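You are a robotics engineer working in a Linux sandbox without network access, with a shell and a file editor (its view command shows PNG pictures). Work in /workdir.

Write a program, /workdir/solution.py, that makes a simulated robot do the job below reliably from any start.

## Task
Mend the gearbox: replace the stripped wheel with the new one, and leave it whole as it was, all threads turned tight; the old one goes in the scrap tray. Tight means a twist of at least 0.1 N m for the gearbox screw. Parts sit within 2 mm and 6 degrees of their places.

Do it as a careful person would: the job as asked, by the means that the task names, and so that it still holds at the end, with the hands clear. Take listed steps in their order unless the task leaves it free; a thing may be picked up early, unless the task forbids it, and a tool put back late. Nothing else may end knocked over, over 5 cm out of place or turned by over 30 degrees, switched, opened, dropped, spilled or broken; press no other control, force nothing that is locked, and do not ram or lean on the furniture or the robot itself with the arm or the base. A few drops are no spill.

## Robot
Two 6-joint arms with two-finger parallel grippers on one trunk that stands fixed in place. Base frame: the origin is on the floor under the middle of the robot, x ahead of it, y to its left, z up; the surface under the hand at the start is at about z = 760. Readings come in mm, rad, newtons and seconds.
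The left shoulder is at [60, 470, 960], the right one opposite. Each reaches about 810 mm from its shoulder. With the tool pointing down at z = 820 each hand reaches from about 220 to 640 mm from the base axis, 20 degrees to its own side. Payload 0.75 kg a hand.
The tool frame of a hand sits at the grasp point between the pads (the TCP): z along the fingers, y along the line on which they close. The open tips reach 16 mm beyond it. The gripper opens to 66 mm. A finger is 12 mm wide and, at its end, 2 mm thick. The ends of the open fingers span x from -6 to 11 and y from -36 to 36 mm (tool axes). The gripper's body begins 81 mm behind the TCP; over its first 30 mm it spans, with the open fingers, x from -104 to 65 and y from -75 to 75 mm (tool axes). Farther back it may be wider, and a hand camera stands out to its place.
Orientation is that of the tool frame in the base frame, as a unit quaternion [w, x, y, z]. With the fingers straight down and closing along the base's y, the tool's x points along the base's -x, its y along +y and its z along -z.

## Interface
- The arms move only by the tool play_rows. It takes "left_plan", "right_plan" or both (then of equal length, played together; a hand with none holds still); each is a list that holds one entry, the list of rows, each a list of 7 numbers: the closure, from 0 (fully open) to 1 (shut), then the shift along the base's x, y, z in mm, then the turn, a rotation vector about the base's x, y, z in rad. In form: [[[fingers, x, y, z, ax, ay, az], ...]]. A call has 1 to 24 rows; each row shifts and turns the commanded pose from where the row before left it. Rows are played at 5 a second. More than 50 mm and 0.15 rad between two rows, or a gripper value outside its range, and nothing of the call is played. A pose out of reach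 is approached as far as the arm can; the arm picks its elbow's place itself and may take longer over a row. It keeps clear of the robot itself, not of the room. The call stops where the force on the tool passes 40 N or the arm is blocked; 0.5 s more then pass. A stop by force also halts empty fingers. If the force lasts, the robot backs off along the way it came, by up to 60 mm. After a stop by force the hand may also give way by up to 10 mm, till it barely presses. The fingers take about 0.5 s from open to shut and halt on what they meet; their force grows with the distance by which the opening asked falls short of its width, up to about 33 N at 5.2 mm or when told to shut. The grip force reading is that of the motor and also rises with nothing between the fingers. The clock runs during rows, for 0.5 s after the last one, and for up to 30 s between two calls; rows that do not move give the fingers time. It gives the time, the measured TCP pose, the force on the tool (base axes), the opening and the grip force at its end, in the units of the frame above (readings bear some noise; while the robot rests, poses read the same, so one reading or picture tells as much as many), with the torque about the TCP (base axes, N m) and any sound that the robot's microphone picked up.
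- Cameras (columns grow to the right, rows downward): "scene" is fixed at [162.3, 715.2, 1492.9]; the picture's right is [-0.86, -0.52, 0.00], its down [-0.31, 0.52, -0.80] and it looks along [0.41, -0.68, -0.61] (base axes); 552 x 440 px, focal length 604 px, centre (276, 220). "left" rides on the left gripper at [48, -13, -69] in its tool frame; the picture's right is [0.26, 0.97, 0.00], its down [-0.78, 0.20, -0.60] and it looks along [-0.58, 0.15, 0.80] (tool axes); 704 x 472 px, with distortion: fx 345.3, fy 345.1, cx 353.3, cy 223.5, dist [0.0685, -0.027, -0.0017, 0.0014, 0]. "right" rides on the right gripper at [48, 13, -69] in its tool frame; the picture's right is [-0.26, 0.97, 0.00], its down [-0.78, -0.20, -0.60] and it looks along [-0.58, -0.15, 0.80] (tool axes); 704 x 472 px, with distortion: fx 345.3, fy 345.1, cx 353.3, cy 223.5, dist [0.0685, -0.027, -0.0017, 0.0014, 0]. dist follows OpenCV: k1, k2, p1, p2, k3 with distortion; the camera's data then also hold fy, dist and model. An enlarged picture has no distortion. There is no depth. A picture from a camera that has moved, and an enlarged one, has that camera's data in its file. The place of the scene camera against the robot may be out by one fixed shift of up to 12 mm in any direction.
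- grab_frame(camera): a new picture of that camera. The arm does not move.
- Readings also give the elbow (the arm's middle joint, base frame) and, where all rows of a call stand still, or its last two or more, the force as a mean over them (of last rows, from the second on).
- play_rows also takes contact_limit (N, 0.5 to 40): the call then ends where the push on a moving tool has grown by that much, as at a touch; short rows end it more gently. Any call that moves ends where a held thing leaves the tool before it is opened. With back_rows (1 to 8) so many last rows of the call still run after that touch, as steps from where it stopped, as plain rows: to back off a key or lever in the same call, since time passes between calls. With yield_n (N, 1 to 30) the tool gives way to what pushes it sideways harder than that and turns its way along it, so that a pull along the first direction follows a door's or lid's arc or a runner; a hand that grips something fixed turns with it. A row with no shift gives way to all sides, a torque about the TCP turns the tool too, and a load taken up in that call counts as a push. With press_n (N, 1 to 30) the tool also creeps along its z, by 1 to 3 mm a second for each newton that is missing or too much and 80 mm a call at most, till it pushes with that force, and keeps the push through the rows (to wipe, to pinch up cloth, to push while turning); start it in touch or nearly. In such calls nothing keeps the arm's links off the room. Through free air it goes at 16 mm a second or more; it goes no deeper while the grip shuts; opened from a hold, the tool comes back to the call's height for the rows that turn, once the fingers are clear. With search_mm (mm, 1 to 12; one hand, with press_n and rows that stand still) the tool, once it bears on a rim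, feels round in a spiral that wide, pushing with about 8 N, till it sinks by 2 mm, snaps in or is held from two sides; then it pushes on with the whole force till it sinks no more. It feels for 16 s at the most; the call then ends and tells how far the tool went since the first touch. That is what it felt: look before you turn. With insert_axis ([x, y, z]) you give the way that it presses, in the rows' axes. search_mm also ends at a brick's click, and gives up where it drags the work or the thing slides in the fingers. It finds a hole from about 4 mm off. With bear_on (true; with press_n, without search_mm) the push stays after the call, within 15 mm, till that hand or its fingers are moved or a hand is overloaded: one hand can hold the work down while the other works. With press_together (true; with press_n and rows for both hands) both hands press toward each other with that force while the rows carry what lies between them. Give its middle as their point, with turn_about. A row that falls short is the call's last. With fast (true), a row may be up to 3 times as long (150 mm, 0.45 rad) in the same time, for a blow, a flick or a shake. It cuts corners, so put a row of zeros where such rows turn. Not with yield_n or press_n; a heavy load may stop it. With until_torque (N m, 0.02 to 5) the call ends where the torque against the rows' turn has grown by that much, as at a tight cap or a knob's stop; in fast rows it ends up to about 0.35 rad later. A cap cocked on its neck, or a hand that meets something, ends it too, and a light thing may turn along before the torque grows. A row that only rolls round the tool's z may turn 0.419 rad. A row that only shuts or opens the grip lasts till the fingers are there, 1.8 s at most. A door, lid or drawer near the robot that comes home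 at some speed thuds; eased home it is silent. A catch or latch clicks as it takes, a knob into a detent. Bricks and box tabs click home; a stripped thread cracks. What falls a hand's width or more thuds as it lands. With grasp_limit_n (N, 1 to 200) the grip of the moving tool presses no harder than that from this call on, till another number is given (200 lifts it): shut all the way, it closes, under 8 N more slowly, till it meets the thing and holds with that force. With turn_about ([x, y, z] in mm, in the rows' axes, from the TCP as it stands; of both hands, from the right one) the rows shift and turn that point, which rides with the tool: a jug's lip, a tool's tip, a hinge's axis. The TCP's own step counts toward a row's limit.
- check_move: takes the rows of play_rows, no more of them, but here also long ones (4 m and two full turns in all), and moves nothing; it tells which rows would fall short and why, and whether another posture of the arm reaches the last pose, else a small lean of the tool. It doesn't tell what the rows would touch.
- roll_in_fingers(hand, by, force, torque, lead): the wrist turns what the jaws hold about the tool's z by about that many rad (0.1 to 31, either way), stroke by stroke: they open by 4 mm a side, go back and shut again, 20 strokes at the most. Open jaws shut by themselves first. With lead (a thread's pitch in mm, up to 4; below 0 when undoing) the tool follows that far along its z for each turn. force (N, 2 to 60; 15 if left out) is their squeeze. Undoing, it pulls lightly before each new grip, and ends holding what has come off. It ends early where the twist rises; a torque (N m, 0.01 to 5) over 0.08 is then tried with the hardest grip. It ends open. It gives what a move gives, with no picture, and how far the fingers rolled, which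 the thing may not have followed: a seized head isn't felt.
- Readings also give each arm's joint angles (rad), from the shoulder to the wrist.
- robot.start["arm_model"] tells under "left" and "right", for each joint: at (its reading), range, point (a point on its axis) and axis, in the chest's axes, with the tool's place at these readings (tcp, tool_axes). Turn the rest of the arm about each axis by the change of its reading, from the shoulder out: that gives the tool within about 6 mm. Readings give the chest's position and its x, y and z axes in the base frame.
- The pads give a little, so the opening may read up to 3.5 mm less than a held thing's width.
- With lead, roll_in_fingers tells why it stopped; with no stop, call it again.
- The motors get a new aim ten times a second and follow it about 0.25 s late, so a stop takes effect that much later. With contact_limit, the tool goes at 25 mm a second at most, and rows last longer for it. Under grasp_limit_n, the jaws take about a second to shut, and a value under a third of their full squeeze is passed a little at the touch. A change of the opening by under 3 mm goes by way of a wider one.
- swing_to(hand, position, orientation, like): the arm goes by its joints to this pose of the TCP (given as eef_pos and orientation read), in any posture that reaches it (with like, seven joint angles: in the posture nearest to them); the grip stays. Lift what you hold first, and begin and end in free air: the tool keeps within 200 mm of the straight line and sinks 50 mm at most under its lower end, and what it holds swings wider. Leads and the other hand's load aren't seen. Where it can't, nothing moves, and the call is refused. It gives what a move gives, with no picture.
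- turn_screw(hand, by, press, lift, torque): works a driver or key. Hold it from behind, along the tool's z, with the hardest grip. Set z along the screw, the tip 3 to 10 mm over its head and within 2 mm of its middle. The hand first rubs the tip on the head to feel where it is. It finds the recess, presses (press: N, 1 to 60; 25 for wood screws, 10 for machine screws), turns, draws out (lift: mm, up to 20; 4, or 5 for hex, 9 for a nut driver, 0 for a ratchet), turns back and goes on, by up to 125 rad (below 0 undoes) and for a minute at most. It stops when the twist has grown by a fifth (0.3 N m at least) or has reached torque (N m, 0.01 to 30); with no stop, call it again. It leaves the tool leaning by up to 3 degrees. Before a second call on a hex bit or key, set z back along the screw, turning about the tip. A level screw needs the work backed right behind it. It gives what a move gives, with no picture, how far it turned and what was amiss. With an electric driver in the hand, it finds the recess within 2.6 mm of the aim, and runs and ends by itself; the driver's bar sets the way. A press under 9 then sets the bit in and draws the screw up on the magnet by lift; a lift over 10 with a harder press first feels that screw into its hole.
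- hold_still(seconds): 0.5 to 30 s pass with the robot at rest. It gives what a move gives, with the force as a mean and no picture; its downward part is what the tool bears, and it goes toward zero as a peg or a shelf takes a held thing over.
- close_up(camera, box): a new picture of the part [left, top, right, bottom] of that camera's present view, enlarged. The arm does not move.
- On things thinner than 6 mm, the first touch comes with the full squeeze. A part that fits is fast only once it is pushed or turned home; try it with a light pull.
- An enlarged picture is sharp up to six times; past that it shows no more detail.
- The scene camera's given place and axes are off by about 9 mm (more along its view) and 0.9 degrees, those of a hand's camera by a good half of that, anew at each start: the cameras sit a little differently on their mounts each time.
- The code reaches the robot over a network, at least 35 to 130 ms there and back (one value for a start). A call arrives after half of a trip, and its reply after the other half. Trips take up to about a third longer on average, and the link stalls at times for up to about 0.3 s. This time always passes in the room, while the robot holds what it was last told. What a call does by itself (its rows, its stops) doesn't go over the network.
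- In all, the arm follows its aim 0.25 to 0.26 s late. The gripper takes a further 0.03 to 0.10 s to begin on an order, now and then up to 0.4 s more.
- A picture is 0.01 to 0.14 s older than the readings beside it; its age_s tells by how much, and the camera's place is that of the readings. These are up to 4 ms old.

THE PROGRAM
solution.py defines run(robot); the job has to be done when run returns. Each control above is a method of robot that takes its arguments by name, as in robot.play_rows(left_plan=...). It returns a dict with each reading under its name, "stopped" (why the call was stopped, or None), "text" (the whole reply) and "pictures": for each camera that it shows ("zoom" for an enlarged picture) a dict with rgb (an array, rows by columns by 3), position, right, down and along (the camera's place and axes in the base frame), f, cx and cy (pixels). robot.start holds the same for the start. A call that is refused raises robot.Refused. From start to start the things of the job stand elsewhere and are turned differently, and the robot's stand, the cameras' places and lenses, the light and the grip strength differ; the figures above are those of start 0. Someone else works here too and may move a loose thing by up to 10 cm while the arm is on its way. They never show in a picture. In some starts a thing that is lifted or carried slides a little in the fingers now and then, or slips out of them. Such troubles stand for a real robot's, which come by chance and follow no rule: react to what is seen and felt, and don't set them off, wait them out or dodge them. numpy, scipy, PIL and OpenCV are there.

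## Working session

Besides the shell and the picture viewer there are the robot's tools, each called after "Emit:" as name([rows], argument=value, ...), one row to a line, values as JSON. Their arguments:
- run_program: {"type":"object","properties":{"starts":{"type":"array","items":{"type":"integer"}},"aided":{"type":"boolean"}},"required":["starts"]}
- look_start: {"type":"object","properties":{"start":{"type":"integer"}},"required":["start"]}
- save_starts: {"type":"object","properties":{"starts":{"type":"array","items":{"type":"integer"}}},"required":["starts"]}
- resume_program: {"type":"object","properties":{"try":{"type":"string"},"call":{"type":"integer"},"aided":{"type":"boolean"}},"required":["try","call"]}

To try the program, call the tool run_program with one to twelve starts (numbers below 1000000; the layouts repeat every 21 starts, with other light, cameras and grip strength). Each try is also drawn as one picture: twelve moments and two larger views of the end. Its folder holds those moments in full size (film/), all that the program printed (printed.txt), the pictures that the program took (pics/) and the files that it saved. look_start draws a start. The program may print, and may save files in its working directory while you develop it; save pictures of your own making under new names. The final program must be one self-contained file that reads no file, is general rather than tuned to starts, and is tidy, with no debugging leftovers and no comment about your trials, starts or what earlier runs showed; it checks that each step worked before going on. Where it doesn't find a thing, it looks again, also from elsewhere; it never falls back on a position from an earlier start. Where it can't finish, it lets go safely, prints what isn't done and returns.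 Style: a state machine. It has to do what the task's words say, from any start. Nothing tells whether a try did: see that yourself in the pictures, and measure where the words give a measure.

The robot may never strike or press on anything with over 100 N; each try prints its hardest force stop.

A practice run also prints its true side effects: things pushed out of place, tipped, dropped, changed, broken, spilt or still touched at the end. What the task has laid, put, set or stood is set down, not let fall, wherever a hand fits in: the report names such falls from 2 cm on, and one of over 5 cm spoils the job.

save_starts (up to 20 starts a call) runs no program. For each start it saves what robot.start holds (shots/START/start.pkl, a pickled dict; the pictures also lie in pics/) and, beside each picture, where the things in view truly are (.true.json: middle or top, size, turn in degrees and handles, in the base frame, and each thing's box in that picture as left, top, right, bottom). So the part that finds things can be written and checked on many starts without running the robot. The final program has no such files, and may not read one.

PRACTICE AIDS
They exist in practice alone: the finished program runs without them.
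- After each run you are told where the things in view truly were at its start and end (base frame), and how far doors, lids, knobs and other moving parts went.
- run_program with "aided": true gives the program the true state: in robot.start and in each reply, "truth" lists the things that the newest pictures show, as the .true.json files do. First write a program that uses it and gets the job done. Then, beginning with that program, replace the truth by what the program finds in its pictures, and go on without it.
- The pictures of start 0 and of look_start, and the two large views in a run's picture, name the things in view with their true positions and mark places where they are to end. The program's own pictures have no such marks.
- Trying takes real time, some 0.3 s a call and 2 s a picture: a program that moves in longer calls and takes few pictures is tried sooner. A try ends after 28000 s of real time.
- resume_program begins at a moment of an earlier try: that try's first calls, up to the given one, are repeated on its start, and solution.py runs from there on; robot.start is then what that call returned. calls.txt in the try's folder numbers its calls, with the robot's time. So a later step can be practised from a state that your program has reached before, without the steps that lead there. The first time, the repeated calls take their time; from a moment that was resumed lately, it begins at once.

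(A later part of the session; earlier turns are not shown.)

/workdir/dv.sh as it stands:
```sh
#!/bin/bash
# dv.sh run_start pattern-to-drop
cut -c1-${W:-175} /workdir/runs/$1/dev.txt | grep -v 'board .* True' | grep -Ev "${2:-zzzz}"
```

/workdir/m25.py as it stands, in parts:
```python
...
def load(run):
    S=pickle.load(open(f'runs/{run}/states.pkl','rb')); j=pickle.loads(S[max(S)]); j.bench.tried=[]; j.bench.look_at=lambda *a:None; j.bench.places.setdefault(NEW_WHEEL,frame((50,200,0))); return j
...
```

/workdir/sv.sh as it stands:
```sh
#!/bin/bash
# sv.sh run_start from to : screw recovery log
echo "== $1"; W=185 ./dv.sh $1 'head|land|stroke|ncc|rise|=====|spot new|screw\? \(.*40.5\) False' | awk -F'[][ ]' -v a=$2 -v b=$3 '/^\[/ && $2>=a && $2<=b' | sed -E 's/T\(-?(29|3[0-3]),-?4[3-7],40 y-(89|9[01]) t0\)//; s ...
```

```bash
cd /workdir && cp solution_048.py solution.py && ./sv.sh 056_start180 758 930 | cut -c1-150 | grep -v board | head -50; ./sv.sh 056_start188 732 880 | cut -c1-150 | grep -v board | head -30
```

```text
== 056_start180
765 spot cover 25 (-2.6,2.1,34.0 y56.1 t0.5) n122 s0.79 dark T(-2,1,34 y-123 t0) 1.4s
777 in ear False (28.2,47.4,0.0) n159 s0.83 votes 0.22 top 46.8 T(-12,83,4 y43 t73) T(-33,-44,46 y-120 t0)
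789 screw? (37.3,61.8,0.0) False (21.5,24.1,5.9) t67 dir 117 n164 s0.40 score -30 T(-12,83,4 y43 t73) T(-33,-44,46 y-120 t0) 12s
801 screw? (45.0,65.0,0.0) False (22.0,25.0,5.7) t65 dir -116 n169 s0.42 score -33 T(-12,83,4 y43 t73) T(-33,-44,46 y-120 t0) 11s
813 screw? (30.0,140.0,0.0) False (-0.6,181.3,6.4) t177 dir -105 n98 s0.49 score 8 T(-12,83,4 y43 t73) T(-33,-44,46 y-120 t0) 10s
825 screw? (110.0,30.0,0.0) False (154.5,32.1,8.4) t168 dir -61 n88 s0.30 score -21 T(-12,83,4 y43 t73) T(-33,-44,46 y-120 t0) 11s
837 screw? (-40.0,110.0,0.0) True (-12.3,82.5,3.1) t67 dir 128 n258 s0.64 score 17 T(-12,83,4 y43 t73) T(-33,-44,46 y-120 t0) 12s
849 screw? (-12.3,82.5,0.0) False (-14.1,88.4,8.9) t174 dir -16 n187 s0.47 score -24 T(-12,83,4 y43 t73) T(-33,-44,46 y-120 t0) 3s
861 screw? (-65.0,20.0,0.0) False (-53.7,-5.2,5.6) t85 dir -85 n135 s0.31 score -29 T(-12,83,4 y43 t73) T(-33,-44,46 y-120 t0) 11s
873 screw? (-40.0,190.0,0.0) False (-65.9,197.1,7.7) t174 dir 4 n158 s0.39 score -31 T(-12,83,4 y43 t73) T(-33,-44,46 y-120 t0) 12s
885 screw? (-50.0,-60.0,0.0) False (-31.1,-24.2,6.8) t75 dir -34 n184 s0.42 score -21 T(-12,83,4 y43 t73) T(-33,-44,46 y-120 t0) 11s
899 screw? (0.0,-90.0,0.0) True (-18.0,-44.3,1.3) t75 dir 179 n286 s0.66 score -1 T(-12,83,4 y43 t73) T(-33,-44,46 y-120 t0) 11s
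913 screw? (-18.0,-44.3,0.0) False (-28.5,-34.5,6.7) t176 dir 146 n182 s0.45 score -17 T(-12,83,4 y43 t73) T(-33,-44,46 y-120 t0) 3s
927 screw? (-40.0,-140.0,0.0) False (-45.0,-129.6,7.7) t177 dir 126 n175 s0.45 score -12 T(-12,83,4 y43 t73) T(-33,-44,46 y-120 t0) 12s
927 take off the cover: a screw is nowhere to be seen
== 056_start188
732 OUT T(87,97,4 y119 t75) 
745 in ear False (29.7,47.7,0.0) n154 s0.80 votes 0.25 top 46.8 T(87,97,4 y119 t75) 
757 screw? (38.4,61.8,0.0) False (-6.0,54.3,5.7) t78 dir -88 n200 s0.49 score -17 T(87,97,4 y119 t75)  12s
769 screw? (45.0,65.0,0.0) True (37.1,25.8,3.6) t70 dir -34 n210 s0.48 score -4 T(87,97,4 y119 t75)  11s
781 screw? (37.1,25.8,0.0) False (29.5,25.2,3.0) t75 dir -116 n204 s0.46 score -26 T(87,97,4 y119 t75)  3s
793 screw? (110.0,30.0,0.0) False (156.6,31.8,3.0) t4 dir 140 n96 s0.37 score -21 T(87,97,4 y119 t75)  11s
805 screw? (30.0,140.0,0.0) False (26.1,183.4,4.7) t81 dir -147 n77 s0.26 score -30 T(87,97,4 y119 t75)  11s
817 screw? (-40.0,110.0,0.0) False (-11.2,66.8,5.6) t66 dir -79 n183 s0.42 score -15 T(87,97,4 y119 t75)  12s
829 screw? (-65.0,20.0,0.0) False (-51.5,-9.1,7.4) t76 dir 7 n193 s0.45 score -19 T(87,97,4 y119 t75)  12s
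841 screw? (-40.0,190.0,0.0) False (-74.4,146.6,9.2) t6 dir -5 n82 s0.31 score -28 T(87,97,4 y119 t75)  11s
855 screw? (-50.0,-60.0,0.0) False (-18.9,-41.9,4.4) t78 dir -101 n205 s0.49 score -30 T(87,97,4 y119 t75)  12s
867 screw? (0.0,-90.0,0.0) False (-17.9,-45.6,6.6) t3 dir -52 n199 s0.53 score -8 T(87,97,4 y119 t75)  10s
879 screw? (-40.0,-140.0,0.0) False (-44.2,-175.3,7.4) t175 dir 3 n164 s0.40 score -9 T(87,97,4 y119 t75)  11s
879 a screw is nowhere to be seen
```

```bash
cd /workdir && cat m27.py m28.py && ls runs/056_start180 | grep -E 'v0(837|849|33)' ; grep -n "def likely_places" -A42 src/b_vision.py; ./sv.sh 056_start180 319 345 | cut -c1-170 | grep -v board; ./sv.sh 056_start180 477 560 | cut -c1-170 | grep -v board
```

```text
from viz import *
import glob,time,sys,lib
def cases():
    out=[]; seen=set()
    for f in sorted(glob.glob('runs/05[3-9]_start*/k*_round0.pkl')):
        v=kload(f); p=v.point; half=14 if v.width==150 else 48
        tr=[t for t in v.truth if np.abs(t[0][:2]-p[:2]).max()<half and (t[0][2]>30)==(v.width==150)]
        key=(f.split('/')[1],v.width,tuple((p[:2]/8).round()),tuple(tr[0][0]) if tr else None)
        if key in seen: continue
        seen.add(key); out.append((f,tr[0] if tr else None))
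    return out
def views(f): return [kload(f.replace('round0',f'round{i}')) for i in range(3)]
if __name__=='__main__':
    C=cases(); print(len(C)); ims=[]
    for f,t in C:
        vs=views(f)
        if t is None: continue
        print(f,vs[0].width,t)
        if f.split('/')[1][-3:]+f[-15:-11] in('1760265','1790184','1790434','1710396','1720341','1740169'):
            row=[]
            for v in vs:
                c=v.project(t[0])[0].astype(int); h=60*260//v.width; im=cv2.copyMakeBorder(draw(v),h,h,h,h,0)[c[1]:c[1]+2*h,c[0]:c[0]+2*h]; row.append(cv2.resize(im,(240,240)))
            ims.append(np.hstack(row))
    cv2.imwrite('v/m.png',np.vstack([np.hstack(ims[i:i+2]) for i in range(0,len(ims)-1,2)]))
    pickle.dump(C,open('cases.pkl','wb'))
from m27 import *
FITS=[]
old=Fit.__init__
def init(s,*a,**k): old(s,*a,**k); FITS.append(s)
Fit.__init__=init
for f,t in cases():
    vs=views(f); v=vs[0]
    if v.width!=150 or v.point[2]<10: continue
    votes,pose=max((likely_places(vs, HEAD, frame(v.ear + UP * top), 4, 0.15)[0] for top in HEAD_TOP + np.arange(0, THREAD + 1.5, 0.7)), key=lambda place: place[0])
    e=Fit(vs, EAR, frame(v.ear), [2.5, 2.5, .01, .01, .01, .01], starts=24)
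    print(f[5:23],t,'votes %.2f'%votes,pose[:3,3],'ear',e.pose[:2,3],'%.2f'%e.share)
v0339_screw.jpg
v0837_screw.jpg
v0849_screw.jpg
263:def likely_places(views, shape, pose, half, grid, count=1):
264-    """The best few poses for a shape within a level square, each with its share of the votes."""
265-    votes, places = np.mean([view.votes(shape, pose, half, grid) for view in views], axis=0), []
266-    for _ in range(count):
267-        _, peak, _, spot = cv2.minMaxLoc(votes)
268-        places.append((peak, frame(np.r_[(np.array(spot) - len(votes) // 2) * grid, 0]) @ pose))
269-        cv2.circle(votes, spot, 12, -1, -1)
270-    return places
271-
272-
273-WIDE_SEARCH = (24, 16, 10, 6)
274-
275-
276-class Fit:
277-    """Lays a shape on the edges in some views.
278-
279-    The shape is sought about a pose; it may move by spread @ (six unit normal numbers), a shift
280-    and a turn in the frame of the pivot.
281-    """
282-
283-    def __init__(self, views, shape, pose, spread, pivot=None, starts=1, reaches=(8, 5)):
284-        self.views, self.shape = views, shape
285-        self.guess, self.spread = pose, np.diag(spread) if np.ndim(spread) == 1 else spread
286-        self.pivot = pose if pivot is None else pivot
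287-        random = np.random.default_rng(0)
288-        seeds = [np.zeros(6)] + [random.normal(0, 0.9, 6) for _ in range(starts - 1)]
289-        tries = [self.descend(seed, reaches) for seed in seeds]
290-        tries.sort(key=lambda t: -t[0])
291-        tries = [self.descend(t[1], (min(reaches[-1], 5), 3, 2, 2)) for t in tries[:4]]
292-        self.score, self.deviation, self.information, self.count, self.share = max(tries, key=lambda t: t[0])
293-        self.step = self.spread @ self.deviation
294-        self.pose = self.moved(self.deviation)
295-
296-    def moved(self, deviation):
297-        step = self.spread @ deviation
298-        return self.pivot @ frame(step[:3], step[3:]) @ inv(self.pivot) @ self.guess
299-
300-    def misses(self, pose, reach):
301-        """Distances to the pictures' edges, their weights, and their slopes against a step."""
302-        rows = [np.zeros((0, 8))]
303-        for view in self.views:
304-            shape = self.shape.seen_from(carry(inv(pose), view.pose[:3, 3]))
305-            chosen = view.in_sight(shape, pose)
== 056_start180
319 DROP T(24,51,46 y113 t83) T(-33,-46,47 y-127 t75) T(-3,2,34 y-124 t0)
319 take off the cover: the cover has left the fingers
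327 spot cover 25 (-2.9,2.5,34.0 y55.6 t0.7) n119 s0.78 dark T(-3,2,34 y-124 t0) 1.3s
339 in ear False (31.0,43.7,-0.0) n100 s0.52 votes 0.29 top 48.2 T(24,51,46 y113 t83) T(-33,-46,47 y-127 t75)
== 056_start180
477 screw? (-44.5,-174.6,0.0) False (-40.3,-177.9,7.1) t174 dir 83 n172 s0.43 score -23 T(24,51,46 y113 t83) T(-33,-46,47 y-127 t75) 3s
477 take off the cover: a screw is nowhere to be seen
487 spot cover 25 (-2.9,2.5,34.0 y55.5 t0.7) n115 s0.76 dark T(-3,2,34 y-124 t0) 1.5s
499 in ear False (31.0,43.9,-0.0) n98 s0.51 votes 0.31 top 47.5 T(24,51,46 y113 t83) T(-33,-46,47 y-127 t75)
499 screw? (31.0,43.9,40.5) True (23.7,52.2,47.5) t39 dir -32 n234 s0.58 score 8 T(24,51,46 y113 t83) T(-33,-46,47 y-127 t75) 7s
499 move screw left lean 29 roll -2.7 -> lean 13 roll -1.0 (31.0,43.9,38.0 y49.6 t0.0) 11s
502 down x1 miss (-1.2,0.6,1.4) bend 0.96
504 grip screw miss (0.6,-0.3,1.3) gap 17.9
505 gripped gap 9.5
510 hold screw gap 9.5 (30.0,44.8,85.1) t0 T(28,44,84 y-154 t37) T(-30,-45,47 y-124 t72)
511 down x1 miss (-0.0,0.6,1.5) bend 1.62
513 lowered 4.8 (32.1,42.6,42.8 y49.4 t0.1) gap 9.5
515 hold screw gap 9.5 (30.1,44.3,81.1) t0 T(29,44,81 y-155 t40) T(-30,-45,47 y-124 t72)
517 down x2 miss (0.3,-0.2,0.1) bend 1.62
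519 lowered 4.3 (31.8,44.0,42.3 y49.4 t0.3) gap 9.6
521 hold screw gap 9.6 (29.2,46.2,81.1) t1 T(27,45,81 y-157 t44) T(-30,-46,47 y-124 t71)
522 down x1 miss (-0.4,-0.9,-0.7) bend 1.62
524 lowered 4.0 (32.8,42.3,42.0 y49.5 t0.3) gap 9.6
526 hold screw gap 9.6 (31.1,42.9,82.7) t1 T(29,42,83 y-157 t45) T(-30,-46,47 y-124 t71)
527 down x1 miss (0.8,-0.5,-0.3) bend 1.63
529 lowered 4.0 (30.6,44.1,42.0 y49.2 t0.1) gap 9.6
531 hold screw gap 9.6 (30.2,44.7,81.5) t0 T(28,44,82 y-158 t45) T(-30,-46,47 y-124 t72)
535 down x4 miss (-0.1,0.7,0.1) bend 1.62
537 lowered 3.6 (30.5,42.4,41.6 y49.3 t0.1) gap 9.6
538 take off the cover: the screw does not go down to its place
543 hold screw gap 9.6 (22.3,106.9,83.2) t0 T(21,106,83 y-159 t46) T(-30,-46,47 y-124 t71)
544 down x1 miss (-0.7,1.0,-0.3) bend 1.89
546 lowered -1.2 (20.5,106.4,-1.2 y49.7 t0.8) gap 9.6
546 release screw (20.5,106.4,-1.2 y49.7 t0.8)
557 spot cover 25 (-2.3,2.8,33.9 y56.0 t0.5) n112 s0.70 dark T(-2,2,34 y-123 t0) 1.1s
```

```bash
cd /workdir && python3 -c "
import cv2,numpy as np
a=[cv2.imread(f) for f in ['runs/056_start180/v0837_screw.jpg','runs/056_start180/v0849_screw.jpg','runs/056_start188/v0769_screw.jpg']]
cv2.imwrite('v/m.png',cv2.resize(np.vstack(a),None,fx=.75,fy=.75))"
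```

```text
(no output)
```

View /workdir/v/m.png

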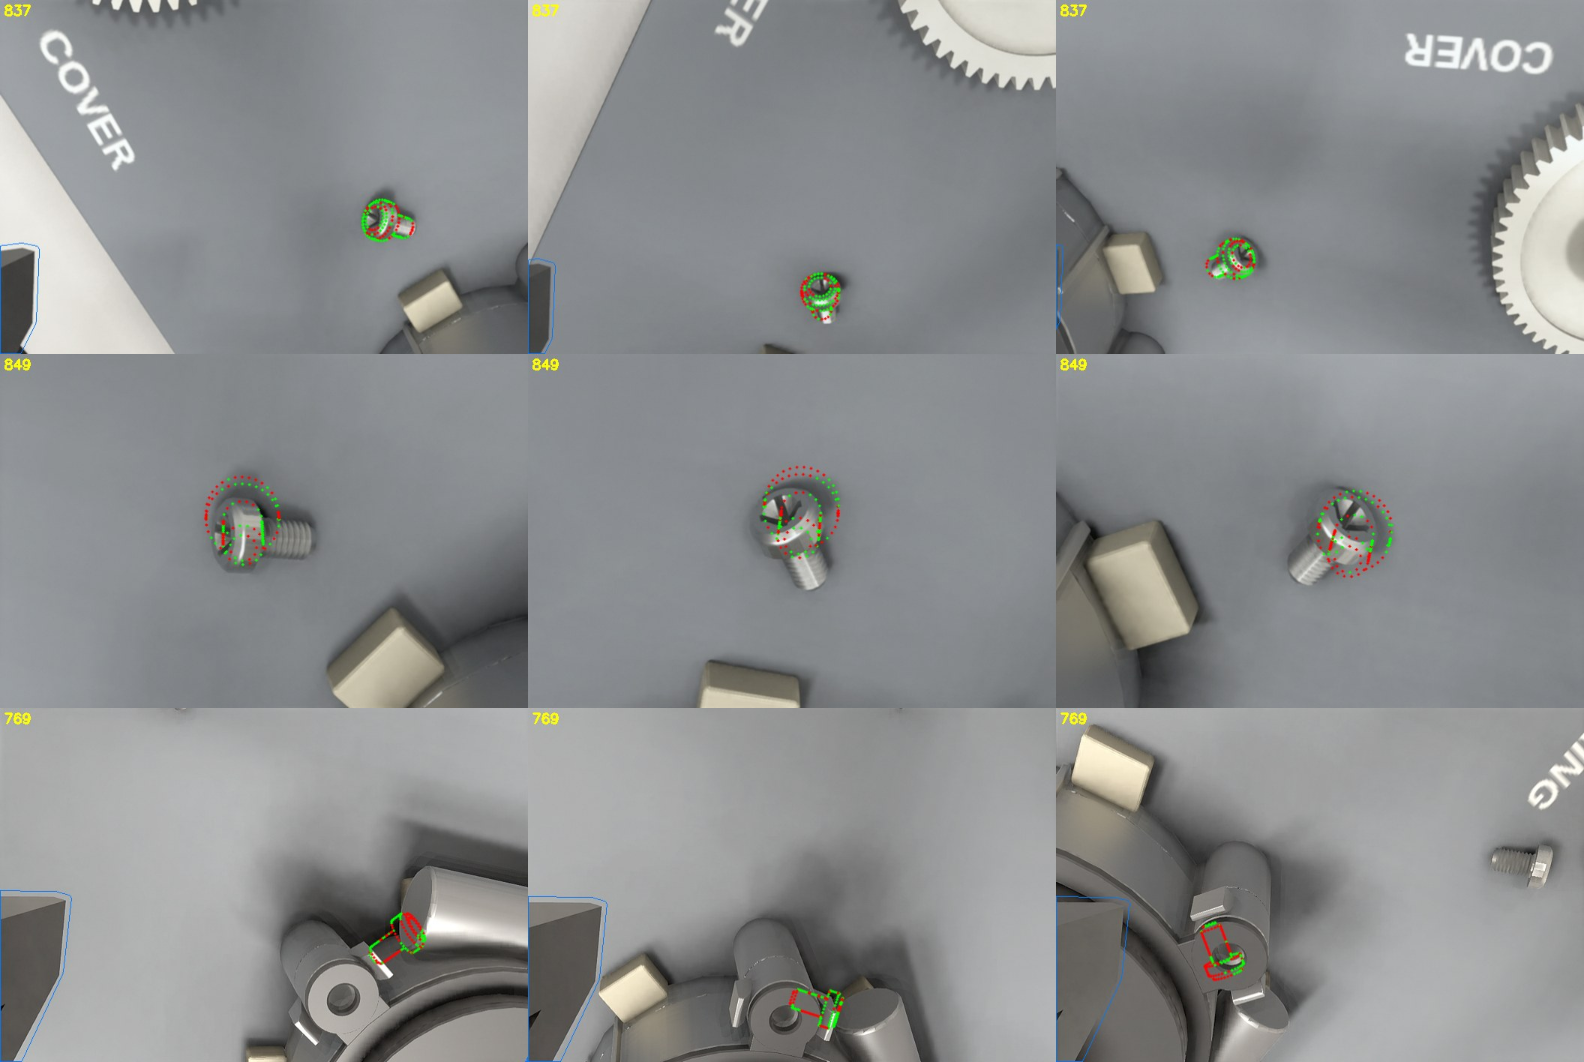

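```bash
cd /workdir && ./sv.sh 056_start184 152 570 | cut -c1-150 | grep -vE 'board|in ear False' | sed -E 's/T\(-3[0-9],-4[0-9],40 [^)]*\)//' | head -40; ./sv.sh 056_start185 155 602 | cut -c1-150 | grep -vE 'board|in ear False' | head -50
```

```text
== 056_start184
152 OUT T(70,77,4 y-61 t75) 
177 screw? (42.7,59.2,0.0) True (69.7,77.2,4.4) t76 dir -155 n361 s0.83 score 55 T(70,77,4 y-61 t75)  11s
189 screw? (69.7,77.2,0.0) True (69.8,77.1,4.4) t77 dir -154 n350 s0.80 score 48 T(70,77,4 y-61 t75)  3s
189 move screw left lean 17 roll 2.2 -> lean 17 roll 1.2 (26.2,101.4,3.5 y154.2 t74.5) 5s
193 down x2 miss (-1.1,-0.5,-1.1) bend 1.76
195 grip screw miss (-1.3,1.0,-0.9) gap 22.2
196 gripped gap 15.0
201 hold screw gap 14.9 (20.4,103.2,121.6) t75 T(20,103,121 y-116 t72) 
202 down x1 miss (-0.5,0.5,1.1) bend 1.71
204 lowered -0.4 (27.3,101.5,3.0 y154.1 t74.3) gap 14.9
204 release screw (27.3,101.5,3.0 y154.1 t74.3)
231 screw? (26.2,101.4,0.0) True (20.8,104.8,4.0) t77 dir 150 n323 s0.75 score 63 T(21,105,4 y-116 t75)  12s
243 screw? (20.8,104.8,0.0) True (20.5,105.0,4.1) t76 dir 150 n323 s0.76 score 48 T(21,105,4 y-116 t75)  3s
243 move screw left lean 34 roll -0.1 -> lean 42 roll 1.1 (31.2,45.6,38.0 y-59.9 t0.0) 8s
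246 play_rows: left hand out of reach, approached as far as the arm can: row 8 (row 8: the arm can't take that pose from this posture; short by 14.0 m
247 play_rows: left hand out of reach, approached as far as the arm can: row 1 (row 1: the arm can't take that pose from this posture; short by 17.0 m
248 down x3 miss (12.0,3.8,-9.4) bend 2.29
248 the left hand does not get down to its place
274 screw? (40.6,59.3,0.0) True (21.0,105.0,5.3) t76 dir 149 n210 s0.79 score 24 T(21,105,4 y-116 t75)  12s
286 screw? (21.0,105.0,0.0) True (20.7,104.8,4.3) t78 dir 150 n315 s0.74 score 37 T(21,105,4 y-116 t75)  3s
286 move screw left lean 34 roll -0.1 -> lean 43 roll 1.0 (31.3,46.0,38.0 y-59.9 t0.0) 8s
289 play_rows: left hand out of reach, approached as far as the arm can: row 10 (row 10: the arm can't take that pose from this posture; short by 16.0
289 down x1 miss (11.5,7.5,-10.7) bend 2.29
289 the left hand does not get down to its place
315 screw? (40.7,59.8,0.0) True (20.9,105.2,4.1) t75 dir 149 n176 s0.68 score 20 T(21,105,4 y-116 t75)  11s
327 screw? (20.9,105.2,0.0) True (20.6,104.7,4.0) t76 dir 149 n320 s0.75 score 44 T(21,105,4 y-116 t75)  3s
327 move screw left lean 11 roll -1.8 -> lean 12 roll -1.8 (26.2,101.4,3.5 y150.8 t74.5) 7s
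332 grip screw miss (0.1,-0.7,-0.6) gap 21.8
333 gripped gap 14.9
338 hold screw gap 14.1 (21.0,102.9,119.9) t74 T(21,103,119 y-117 t82) 
339 down x1 miss (1.5,0.4,-0.1) bend 1.73
341 lowered -0.1 (26.3,101.7,3.4 y150.2 t74.2) gap 14.1
341 release screw (26.3,101.7,3.4 y150.2 t74.2)
368 screw? (26.2,101.4,0.0) True (20.6,105.1,4.4) t76 dir 151 n333 s0.79 score 60 T(21,105,4 y-115 t75)  11s
380 screw? (20.6,105.1,0.0) True (20.6,105.1,4.9) t75 dir 151 n268 s0.63 score 26 T(21,105,4 y-115 t75)  3s
380 move screw left lean 17 roll 1.2 -> lean 17 roll 1.2 (26.2,101.4,3.5 y149.4 t74.5) 8s
385 grip screw miss (-0.9,-0.3,-1.4) gap 21.9
386 gripped gap 14.6
391 hold screw gap 14.6 (20.0,103.9,120.9) t75 T(20,104,120 y-115 t73) 
== 056_start185
155 OUT  T(-47,-39,4 y2 t74)
180 screw? (-40.0,-59.0,0.0) True (-46.8,-38.9,4.1) t75 dir 77 n332 s0.75 score 41  T(-47,-39,4 y2 t74) 11s
192 screw? (-46.8,-38.9,0.0) False (-46.7,-38.8,3.8) t79 dir 78 n277 s0.63 score -2  T(-47,-39,4 y2 t74) 2s
204 screw? (-50.0,-60.0,0.0) True (-45.4,-38.8,3.9) t76 dir 76 n325 s0.73 score 17  T(-47,-39,4 y2 t74) 11s
216 screw? (-45.4,-38.8,0.0) True (-46.6,-39.1,4.7) t78 dir 77 n277 s0.63 score 13  T(-47,-39,4 y2 t74) 3s
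216 move screw left lean 29 roll 1.7 -> lean 30 roll 2.2 (-61.4,38.8,3.5 y131.3 t74.5) 1s
221 grip screw miss (-0.3,1.0,-0.5) gap 22.2
222 gripped gap 14.3
227 hold screw gap 14.3 (-63.9,44.8,119.0) t74  T(-63,46,122 y51 t83)
228 down x1 miss (-0.6,1.9,0.3) bend 1.69
230 lowered 0.1 (-60.9,38.6,3.5 y129.2 t73.8) gap 14.3
230 release screw (-60.9,38.6,3.5 y129.2 t73.8)
257 screw? (-61.4,38.8,0.0) True (-63.4,45.7,4.1) t75 dir 133 n350 s0.83 score 107  T(-63,45,4 y59 t74) 12s
269 screw? (-63.4,45.7,0.0) True (-62.9,45.3,3.6) t77 dir 134 n338 s0.80 score 57  T(-63,45,4 y59 t74) 3s
269 move screw left lean 29 roll -1.6 -> lean 49 roll 2.1 (-31.2,-45.1,38.0 y-3.4 t0.0) 6s
272 down x1 miss (-0.9,1.5,-0.4) bend 2.33
273 play_rows: left hand out of reach, approached as far as the arm can: row 2 (row 2: the arm would meet the robot's body; short by 7.0 mm and 0.017 
274 grip screw miss (2.9,2.0,-7.8) gap 16.5
275 gripped gap 0.1
275 the fingers missed the screw
301 screw? (-40.6,-58.6,0.0) False (-19.3,-33.1,5.0) t172 dir -38 n186 s0.47 score -12  T(-63,33,4 y-29 t74) 11s
313 screw? (-50.0,-60.0,0.0) False (-51.2,-15.3,8.4) t84 dir 4 n170 s0.39 score -31  T(-63,33,4 y-29 t74) 12s
327 screw? (0.0,-90.0,0.0) True (-19.0,-46.8,9.1) t175 dir 65 n256 s0.63 score -0  T(-63,33,4 y-29 t74) 12s
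341 screw? (-19.0,-46.8,0.0) False (-24.8,-38.3,7.0) t179 dir 174 n156 s0.39 score -29  T(-63,33,4 y-29 t74) 3s
355 screw? (-40.0,-140.0,0.0) False (-45.1,-129.2,7.2) t177 dir 124 n173 s0.44 score -17  T(-63,33,4 y-29 t74) 11s
369 screw? (-65.0,20.0,0.0) True (-66.1,33.9,6.3) t175 dir 25 n257 s0.64 score 18  T(-63,33,4 y-29 t74) 11s
381 screw? (-66.1,33.9,0.0) True (-66.8,33.7,7.5) t172 dir -2 n285 s0.71 score 26  T(-63,33,4 y-29 t74) 3s
381 move screw left lean 34 roll -2.0 -> lean 29 roll 0.2 (25.7,101.7,12.0 y-119.0 t117.5) 16s
385 down x2 miss (-0.4,0.6,-0.2) bend 2.22
387 grip screw miss (-1.5,0.4,-0.1) gap 17.9
388 gripped gap 15.1
394 hold screw gap 15.1 (21.2,104.9,111.9) t118 T(20,107,110 y-4 t92)
395 down x1 miss (-0.1,-1.3,-0.2) bend 1.32
397 lowered 0.1 (24.9,102.8,12.1 y-118.7 t117.1) gap 15.1
397 release screw (24.9,102.8,12.1 y-118.7 t117.1)
424 screw? (25.7,101.7,0.0) True (17.5,109.9,5.7) t75 dir -91 n283 s0.65 score 15  T(17,110,4 y2 t75) 11s
436 screw? (17.5,109.9,0.0) True (17.2,109.5,4.7) t75 dir -92 n309 s0.71 score 37  T(17,110,4 y2 t75) 3s
436 move screw left lean 0 roll 2.2 -> lean 1 roll -0.1 (-61.4,38.8,3.5 y121.8 t74.5) 6s
439 down x1 miss (-0.3,-0.8,-0.4) bend 1.83
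441 grip screw miss (-0.6,-1.5,-0.1) gap 17.3
442 gripped gap 9.2
447 hold screw gap 9.2 (-63.7,47.6,121.1) t74  T(-64,47,120 y-145 t74)
448 down x1 miss (0.7,0.2,-0.7) bend 1.86
450 lowered -0.6 (-61.8,38.7,2.9 y120.9 t74.5) gap 9.2
450 release screw (-61.8,38.7,2.9 y120.9 t74.5)
477 screw? (-61.4,38.8,0.0) True (-65.9,45.5,6.3) t77 dir 121 n325 s0.76 score 44  T(-66,45,4 y-146 t75) 12s
489 screw? (-65.9,45.5,0.0) True (-65.8,45.3,4.0) t75 dir 120 n294 s0.70 score 25  T(-66,45,4 y-146 t75) 4s
489 move screw left lean 34 roll 0.4 -> lean 41 roll -1.2 (-30.3,-44.8,38.0 y-0.0 t0.0) 7s
492 play_rows: left hand out of reach, approached as far as the arm can: row 12 (row 12: joint 4 at its end (1 is at the shoulder); short by 18.0 mm a
```

```bash
cd /workdir && ./sv.sh 056_start186 165 1020 | cut -c1-140 | grep -vE 'board|in ear False|down x' | head -90; grep -n "def come_down" -A32 src/d_arm.py
```

```text
== 056_start186
165 OUT T(44,59,7 y-148 t180) 
190 screw? (38.9,60.4,0.0) True (43.6,58.8,7.7) t180 dir 163 n314 s0.79 score 74 T(44,59,7 y-148 t180)  12s
202 screw? (43.6,58.8,0.0) True (43.7,58.6,7.4) t180 dir -125 n343 s0.85 score 75 T(44,59,7 y-148 t180)  2s
202 move screw left lean 29 roll -2.2 -> lean 34 roll 0.1 (25.7,101.7,12.0 y-91.5 t117.5) 3s
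210 grip screw miss (-0.1,0.3,-0.3) gap 16.8
211 gripped gap 9.6
217 hold screw gap 9.6 (21.5,102.8,115.2) t118 T(21,103,113 y-53 t119) 
220 lowered 0.1 (25.8,101.4,12.1 y-91.2 t117.4) gap 9.6
220 release screw (25.8,101.4,12.1 y-91.2 t117.4)
247 screw? (25.7,101.7,0.0) True (24.0,102.3,3.5) t76 dir 148 n323 s0.76 score 53 T(24,103,4 y-168 t74)  12s
259 screw? (24.0,102.3,0.0) True (23.8,103.3,5.0) t77 dir 147 n291 s0.68 score 24 T(24,103,4 y-168 t74)  3s
259 move screw left lean 29 roll -2.5 -> lean 49 roll -2.2 (29.5,47.4,38.0 y-119.4 t0.0) 8s
264 grip screw miss (-0.9,-0.2,-2.0) gap 17.6
265 gripped gap 10.0
270 hold screw gap 10.0 (30.2,48.9,82.3) t0 T(33,53,80 y-79 t14) 
274 lowered 6.9 (31.2,45.6,44.9 y-118.0 t1.0) gap 9.9
276 hold screw gap 10.0 (29.7,47.5,80.8) t1 T(32,52,79 y-77 t4) 
279 lowered 6.4 (30.2,45.7,44.4 y-118.3 t1.7) gap 10.0
281 hold screw gap 9.9 (28.7,47.3,80.8) t2 T(31,52,79 y-78 t2) 
285 lowered 6.3 (30.8,46.0,44.3 y-119.0 t0.9) gap 10.0
287 hold screw gap 9.9 (29.8,47.7,80.5) t1 T(32,53,79 y-79 t3) 
290 lowered 6.2 (30.2,47.6,44.2 y-119.0 t0.9) gap 9.9
292 hold screw gap 9.9 (29.1,49.2,80.8) t1 T(31,54,79 y-79 t3) 
295 lowered 6.2 (28.8,44.7,44.2 y-118.5 t0.6) gap 10.0
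296 the screw does not go down to its place
301 hold screw gap 9.9 (22.2,108.4,82.7) t0 T(24,114,81 y-78 t6) 
304 lowered 1.4 (22.1,105.6,1.4 y-118.0 t0.7) gap 9.9
304 release screw (22.1,105.6,1.4 y-118.0 t0.7)
332 screw? (38.3,61.7,-0.0) False (-6.8,54.7,4.0) t82 dir 9 n198 s0.48 score -24 T(25,112,7 y-77 t0)  11s
344 screw? (45.0,65.0,0.0) True (24.1,110.6,7.6) t178 dir 94 n154 s0.62 score 12 T(25,112,7 y-77 t0)  12s
356 screw? (24.1,110.6,0.0) True (25.1,110.4,5.1) t2 dir -96 n230 s0.66 score 25 T(25,112,7 y-77 t0)  3s
356 move screw left lean 6 roll -1.9 -> lean 7 roll -2.0 (29.9,47.3,38.0 y-9.3 t0.0) 14s
361 grip screw miss (-0.2,0.5,0.9) gap 17.4
362 gripped gap 9.6
368 hold screw gap 9.6 (27.5,46.4,83.0) t0 T(27,47,86 y-87 t6) 
371 lowered -1.8 (29.5,47.1,36.2 y-9.2 t0.6) gap 9.7
371 release screw (29.5,47.1,36.2 y-9.2 t0.6)
386 in ear True (29.6,47.2,0.0) n125 s0.97 votes 0.73 top 53.1 T(29,47,46 y-87 t0) 
386 BACK T(29,47,46 y-87 t0) 
405 OUT T(30,66,4 y-78 t74) 
430 screw? (38.2,61.2,0.0) True (30.8,65.6,2.4) t80 dir 62 n259 s0.61 score 1 T(30,66,4 y-78 t74)  11s
442 screw? (30.8,65.6,0.0) True (30.3,65.9,4.7) t77 dir 57 n326 s0.76 score 42 T(30,66,4 y-78 t74)  3s
442 move screw left lean 29 roll 1.1 -> lean 48 roll -2.3 (28.5,47.6,38.0 y-149.3 t0.0) 2s
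447 grip screw miss (-1.3,-1.4,-1.4) gap 15.9
448 gripped gap 9.5
453 hold screw gap 9.5 (29.2,47.9,82.0) t0 T(29,49,78 y47 t2) 
456 lowered 3.6 (28.8,46.6,41.6 y-148.9 t0.4) gap 9.5
458 hold screw gap 9.5 (27.9,47.6,80.5) t1 T(28,49,76 y48 t0) 
461 lowered 3.7 (28.5,46.8,41.7 y-149.1 t0.3) gap 9.5
463 hold screw gap 9.5 (27.4,47.6,80.2) t0 T(27,48,76 y49 t0) T(-33,-44,39 y-89 t0)
466 lowered 3.8 (28.8,47.2,41.8 y-149.1 t0.4) gap 9.5
468 hold screw gap 9.5 (28.1,47.4,81.7) t1 T(28,48,78 y49 t0) T(-33,-44,39 y-89 t0)
470 lowered 9.3 (27.3,48.4,47.3 y-149.1 t0.3) gap 9.5
472 hold screw gap 9.5 (27.2,48.7,79.9) t0 T(27,50,76 y48 t3) 
475 lowered 4.4 (28.4,46.3,42.4 y-148.6 t0.8) gap 9.5
476 the screw does not go down to its place
481 hold screw gap 9.5 (21.7,105.6,84.1) t0 T(22,106,80 y48 t1) 
484 lowered 3.8 (21.6,105.4,3.8 y-148.6 t0.9) gap 9.5
484 release screw (21.6,105.4,3.8 y-148.6 t0.9)
512 screw? (37.0,61.9,0.0) True (21.5,107.1,6.8) t1 dir 134 n131 s0.81 score 36 T(22,107,7 y48 t0)  12s
524 screw? (21.5,107.1,0.0) True (21.7,107.0,8.1) t1 dir -91 n246 s0.71 score 16 T(22,107,7 y48 t0)  3s
524 move screw left lean 6 roll -0.2 -> lean 6 roll -1.5 (28.6,47.8,38.0 y-74.3 t0.0) 17s
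529 grip screw miss (0.8,-0.0,1.1) gap 16.8
530 gripped gap 9.5
536 hold screw gap 9.5 (27.0,48.7,82.5) t1 T(27,48,82 y-26 t3) 
539 lowered 0.5 (28.7,48.1,38.5 y-74.3 t0.2) gap 9.6
539 release screw (28.7,48.1,38.5 y-74.3 t0.2)
554 in ear True (28.5,47.5,0.0) n120 s0.96 votes 0.68 top 52.4 T(28,48,46 y-26 t0) 
554 BACK T(28,48,46 y-26 t0) 
573 OUT T(81,70,4 y-86 t74) 
598 screw? (37.0,62.1,0.0) False (-0.8,54.0,4.9) t75 dir -93 n199 s0.46 score -22 T(81,70,4 y-86 t74)  10s
610 screw? (45.0,65.0,0.0) True (79.0,67.2,7.0) t179 dir -36 n240 s0.59 score -2 T(81,70,4 y-86 t74)  10s
622 screw? (79.0,67.2,0.0) True (80.8,69.8,4.3) t77 dir -130 n308 s0.69 score 16 T(81,70,4 y-86 t74)  3s
622 move screw left lean 23 roll -0.2 -> lean 23 roll -1.9 (26.2,101.4,3.5 y132.5 t74.5) 4s
627 grip screw miss (0.1,1.4,-0.4) gap 22.3
628 gripped gap 14.1
633 hold screw gap 14.1 (20.4,104.7,120.9) t75 T(20,104,122 y-141 t84) 
636 lowered -0.5 (26.2,101.2,2.9 y134.4 t74.0) gap 14.1
636 release screw (26.2,101.2,2.9 y134.4 t74.0)
663 screw? (26.2,101.4,0.0) True (20.7,104.3,3.9) t75 dir 150 n343 s0.81 score 61 T(21,104,4 y-165 t74)  11s
675 screw? (20.7,104.3,0.0) False (20.5,104.4,4.9) t78 dir 148 n263 s0.62 score 2 T(21,104,4 y-165 t74)  2s
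687 screw? (30.0,140.0,0.0) True (20.5,104.7,4.8) t76 dir 151 n348 s0.82 score 76 T(21,104,4 y-165 t74)  11s
699 screw? (20.5,104.7,0.0) True (20.5,104.6,4.6) t75 dir 150 n297 s0.70 score 41 T(21,104,4 y-165 t74)  3s
699 move screw left lean 29 roll -2.2 -> lean 46 roll -2.1 (28.5,47.6,38.0 y-120.1 t0.0) 8s
704 grip screw miss (-0.2,1.1,-3.0) gap 16.4
705 gripped gap 9.5
710 hold screw gap 9.5 (29.0,49.2,81.0) t0 T(30,53,76 y-119 t10) 
712 lowered 9.5 (29.4,47.5,47.5 y-119.4 t1.1) gap 9.5
714 hold screw gap 9.5 (29.0,47.9,82.5) t1 T(30,52,78 y-119 t12) 
259:    def come_down(self, tool, rise, within):
260-        """Come down, if need be again and again, till the tool is at a pose; each time the joints' leads improve."""
261-        back_up, lead = [], self.lead.copy()
262-        for _ in range(12):
263-            self.go(back_up + self.run_up(tool, rise), learn=0.4)
264-            if self.is_at(tool, within):
265-                return
266-            if self.miss(tool)[2] < -9:
267-                break
268-            back_up = [self.nudged(self.joints, rise)]
269-        self.lead = lead
270-        raise Trouble(f"the {self.name} hand does not get down to its place")
271-
272-    def edge_to(self, tool, press=0.0):
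273-        """The joints for a short last way to a pose; the shoulder goes on by so many mm, to bear on what is there."""
274-        joints = self.nudged(self.joints, self.miss(tool))
275-        joints[SHOULDER] += press / self.distance(tool[:3, 3])
276-        return joints
277-
278-    def rest_pose(self):
279-        point = carry(self.base(self.errors), (310, self.side * 340, 1040))
280-        return hand_pose(point, self.azimuth(point))
281-
282-    # -- looking
283-
284-    def picture(self, box_=None):
285-        if box_ is None:
286-            return self.robot.grab_frame(camera=self.name)["pictures"][self.name]
287-        return self.robot.close_up(camera=self.name, box=box_)["pictures"]["zoom"]
288-
289-    def view_of(self, picture):
290-        view = View(picture, self.true_camera(self.joints, self.errors))
291-        view.hide(finger_solids(self.gap), self.tool)
```

```bash
cd /workdir && sed -n 1,175p src/d_arm.py; cat viz.py | head -30; sed -n '/^class View/,/def project/p' src/b_vision.py; python3 -c "
import pickle
s=pickle.load(open('shots/0/start.pkl','rb'))
m=s['arm_model']['left']
for j in m['joints'] if 'joints' in m else m: print(j)
"
```

```text
# ---------------------------------------------------------------- one arm with its camera

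class Trouble(Exception):
    """A step did not work out."""


JOINTS = [0, 1, 3, 4, 5, 6]
TOOL_DOWN = np.diag([-1.0, 1.0, -1.0, 1.0])
FULL_GAP = 66.0
TIP = np.array([4.0, 0.0, TIP_Z])
TRAVEL_HEIGHT = 135.0
DEAD_BAND = np.array([4.5, 13, 10, 4, 3, 5]) * 1e-3
SAG = np.array([1, 19, 9, 0, 1, 1]) * 1e-3
USUAL_LEAD = np.outer([-1, 1], DEAD_BAND) - SAG
SHOULDER, ELBOW, ROLL = 1, 2, 5
FINE = [SHOULDER, 3, 4]  # the joints that make small moves well
EARLY = [0, ELBOW, 3, ROLL]  # the joints that come home before the hand goes down
READING_WEIGHT = (0.0005 / np.array([.15, .15, .15, .001, .001, .001])) ** 2
# What is unknown about an arm: joint offsets, the camera's seat on the hand, the kit's pose.
OFFSETS, MOUNT, KIT = slice(0, 6), slice(6, 12), slice(12, 18)
DOUBT = np.array([.015, .015, .02, .04, .035, .05, 5, 5, 8, .008, .008, .008, 25, 25, 5, .005, .005, .05])
SCATTER = np.array([.3, .3, .3, .002, .002, .002])


def camera_pose(picture):
    axes = np.column_stack([picture["right"], picture["down"], picture["along"]])
    return frame(picture["position"], turn_of(axes))


class Arm:
    """Moves one hand to poses in the kit frame; pictures of the board teach it where it truly is."""

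    def __init__(self, robot, name):
        self.robot, self.name, self.side = robot, name, 1 if name == "left" else -1
        start, model = robot.start, robot.start["arm_model"][name]
        chest = np.array(start["chest position"], float)
        self.zero = np.array(model["at"])[JOINTS]
        self.limits = np.array(model["range"])[JOINTS]
        self.pivots = np.array(model["point"])[JOINTS] + chest
        self.axes = np.array([axis / norm(axis) for axis in np.array(model["axis"])[JOINTS]])
        self.home = frame(np.array(model["tcp"]) + chest, turn_of(np.array(model["tool_axes"]).T))
        self.take(start)
        self.aim, self.opening = self.read, FULL_GAP
        self.first_picture = start["pictures"][name]
        self.given_mount = inv(self.read) @ camera_pose(self.first_picture)
        self.lead = USUAL_LEAD.copy()
        self.forget()

    def forget(self):
        """Drop all that pictures have taught; till the kit is found, its frame is that of the base."""
        self.rough_kit = np.eye(4)
        self.errors, self.covariance = np.zeros(18), np.diag(DOUBT ** 2)
        self.sightings = []

    # -- kinematics

    def take(self, reply):
        w, x, y, z = reply[self.name + "_orientation"]
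        self.reply = reply
        self.read = frame(reply[self.name + "_eef_pos"], Rotation.from_quat([x, y, z, w]).as_rotvec())
        self.gap = reply[self.name + "_finger_gap"]
        coarse = np.array(reply[self.name + "_joint angles"])[JOINTS]
        tool, jacobian = self.forward(coarse)
        weighted = jacobian.T * READING_WEIGHT
        miss = step_between(tool, self.read)
        self.joints = coarse + np.linalg.solve(weighted @ jacobian + np.eye(6), weighted @ miss)

    def forward(self, joints):
        """The tool's pose as it would be read, and its Jacobian."""
        link, pivots, axes = np.eye(4), [], []
        for pivot, axis, angle in zip(self.pivots, self.axes, joints - self.zero):
            pivots.append(carry(link, pivot))
            axes.append(link[:3, :3] @ axis)
            joint = frame(turn=axis * angle)
            joint[:3, 3] = pivot - joint[:3, :3] @ pivot
            link = link @ joint
        tool = link @ self.home
        return tool, np.c_[np.cross(axes, tool[:3, 3] - np.array(pivots)), axes].T

    def solve(self, read, joints):
        scale = np.array([1, 1, 1, 200, 200, 200])
        for _ in range(40):
            tool, jacobian = self.forward(joints)
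            miss, jacobian = step_between(tool, read) * scale, jacobian * scale[:, None]
            if np.abs(miss).max() < 0.002:
                break
            change = np.linalg.solve(jacobian.T @ jacobian + 4 * np.eye(6), jacobian.T @ miss)
            joints = joints + change * min(1, 0.3 / np.abs(change).max())
            joints[ELBOW] = max(joints[ELBOW], 0.1)
        return joints

    def base(self, errors):
        """The base frame as seen from the kit."""
        return inv(self.rough_kit @ frame(errors[KIT][:3], errors[KIT][3:]))

    def mount(self, errors):
        return self.given_mount @ frame(errors[MOUNT][:3], errors[MOUNT][3:])

    def true_tool(self, joints, errors):
        return self.base(errors) @ self.forward(joints + errors[OFFSETS])[0]

    def true_camera(self, joints, errors):
        return self.true_tool(joints, errors) @ self.mount(errors)

    @property
    def tool(self):
        return self.true_tool(self.joints, self.errors)

    @property
    def shoulder(self):
        return carry(self.base(self.errors), self.pivots[1])

    def joints_for(self, tool):
        """Joint readings that put the tool at a pose in the kit frame."""
        goal = inv(self.base(self.errors)) @ tool
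        outward = bearing(goal[:3, 3] - self.pivots[1])
        swing = wrapped(outward - bearing(self.home[:3, 3] - self.pivots[1])) * self.axes[0, 2]
        roll = wrapped(outward - bearing(goal[:3, 1]) + np.pi / 2) * (self.axes[5] @ self.home[:3, 2])
        guess = np.array([self.zero[0] + swing, 0.7, 1.1, 0.0, 1.3, roll])
        return self.solve(goal, guess) - self.errors[OFFSETS]

    def nudged(self, joints, shift):
        """These joints with the fingertips shifted a little by shoulder and wrist; a stretched elbow sticks."""
        slope = slopes(lambda at: carry(self.true_tool(at, self.errors), TIP), joints)[1]
        return joints + np.linalg.solve(slope[:, FINE], shift) @ np.eye(6)[FINE]

    def rolled(self, angle, pivot):
        """Joints that turn the tool about a point in its frame, counter-clockwise from above, and bear down lightly."""
        joints = self.joints.copy()
        joints[ROLL] -= angle * (self.axes[ROLL] @ self.home[:3, 2])
        joints = self.nudged(joints, carry(self.tool - self.true_tool(joints, self.errors), pivot))
        joints[SHOULDER] = self.joints[SHOULDER] + 0.006
        return joints

    def reaches(self, tool, bend):
        joints = self.joints_for(tool)
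        within = np.all((joints > self.limits[:, 0] + 0.11) & (joints < self.limits[:, 1] - 0.11))
        return within and joints[ELBOW] > bend

    def azimuth(self, point):
        return bearing(np.asarray(point) - self.shoulder)

    def distance(self, point):
        return norm((np.asarray(point) - self.shoulder)[:2])

    def least_lean(self, poses_at):
        """The least outward lean of the fingers with which the arm comfortably reaches the poses for that lean."""
        for lean in np.radians(np.arange(10, 46, 2.5)):
            if all(self.reaches(pose, bend=0.8 - 0.5 * lean) for pose in poses_at(lean)):
                return lean
        raise Trouble(f"the {self.name} arm does not reach there")

    # -- motion

    def play(self, steps, gap=None):
        """Command read poses, and finger gaps (plain numbers), one after the other. Tells why it stopped, if so."""
        rows, last = [], self.aim
        self.opening = self.opening if gap is None else gap
        for step in steps:
            self.opening, pose = (step, last) if np.isscalar(step) else (self.opening, step)
            way = step_between(last, pose)
            count = int(max(norm(way[:3]) / 45, norm(way[3:]) / 0.42, norm(np.cross(way[3:], pose[:3, 2])) / 0.14)) + 1
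            rows += [[float(np.clip(1 - self.opening / FULL_GAP, 0, 1)), *(way / count).tolist()]] * count
            last = pose
        for first in range(0, len(rows), 24):
            batch = rows[first:first + 24]
            fast = any(norm(row[4:]) > 0.148 for row in batch)
            self.take(self.robot.play_rows(**{self.name + "_plan": [batch]}, fast=fast))
            if self.reply["stopped"]:
                self.aim = self.forward(self.joints + self.lead.mean(axis=0))[0]
                return self.reply["stopped"]
        self.aim = last
        return None

import lib,cv2,numpy as np,pickle
from lib import *
from mont import montage
np.set_printoptions(precision=2,suppress=True,linewidth=170)
def cam_of(p):
    T=np.eye(4); T[:3,:3]=Rotation.from_matrix(np.array([p['right'],p['down'],p['along']]).T).as_matrix(); T[:3,3]=p['position']; return T
def draw(v,items=(),text='',gamma=0.7,mask=True):
    im=(255*(v.rgb[:,:,::-1]/255.)**gamma).astype(np.uint8).copy()
    if mask:
        c,_=cv2.findContours(v.hidden.copy(),cv2.RETR_LIST,cv2.CHAIN_APPROX_SIMPLE); cv2.drawContours(im,c,-1,(255,120,0),1)
    for it in items:
        shape,pose=it[:2]; shape=shape.seen_from(carry(inv(pose),v.pose[:3,3])); ch=v.in_sight(shape,pose)
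        if not ch.any(): continue
        z=np.sqrt(v.focal[0]/345)
        P,n,off,w=v.edge_offsets(shape,pose,ch,2*z)
        for p,o in zip(v.project(P),off): cv2.circle(im,tuple((p*16).astype(int)),20,(0,255,0) if abs(o)<z else (0,0,255),-1,cv2.LINE_AA,4)
    cv2.putText(im,text,(5,20),0,0.6,(0,255,255),2); return im
def kload(f):
    d=pickle.load(open(f,'rb')); v=View.__new__(View); v.__dict__.update(d); v.rgb=v.rgb.astype(np.float32); v.gray=v.rgb.mean(2)
    v.hidden=np.unpackbits(v.hidden)[:v.gray.size].reshape(v.gray.shape); return v
def ray(v,uv):
    K=np.array([[v.focal[0],0,v.centre[0]],[0,v.focal[1],v.centre[1]],[0,0,1]]); n=cv2.undistortPoints(np.array(uv,float).reshape(-1,1,2),K,np.array(v.distortion,float)).reshape(-1,2)
    return np.c_[n,np.ones(len(n))]@v.pose[:3,:3].T
def back(v,uv,z):
    r=ray(v,uv); return v.pose[:3,3]+r*((z-v.pose[2,3])/r[:,2])[:,None]
def lines(im,v,P,col=(0,0,255),closed=True):
    cv2.polylines(im,[(v.project(np.array(P,float))*16).astype(np.int32)],closed,col,1,cv2.LINE_AA,4)
def ring(c,r): return np.array([np.array(c,float)+r*heading(a) for a in np.arange(60)*np.pi/30])
class View:
    """A picture, the pose of its camera, and the parts of it that something hides."""

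    def __init__(self, picture, pose):
        self.rgb = picture["rgb"].astype(np.float32)
        self.gray = self.rgb.mean(axis=2)
        self.focal = np.array([picture["f"], picture.get("fy", picture["f"])])
        self.centre = np.array([picture["cx"], picture["cy"]]) - 0.5
        self.distortion = picture.get("dist", np.zeros(5))
        self.size = np.array(self.gray.shape[::-1])
        self.pose = pose
        self.hidden = np.zeros(self.gray.shape, np.uint8)

    def pixels(self, local):
        x, y = (local[:, :2] / np.maximum(local[:, 2:], 1)).T
        k1, k2, p1, p2 = self.distortion[:4]
        r2 = np.minimum(x * x + y * y, 2.2)
        gain = 1 + k1 * r2 + k2 * r2 * r2
        bent = np.c_[x * gain + 2 * p1 * x * y + p2 * (r2 + 2 * x * x),
                     y * gain + 2 * p2 * x * y + p1 * (r2 + 2 * y * y)]
        return bent * self.focal + self.centre

    def project(self, points):
at
range
point
axis
slides
tcp
tool_axes
```

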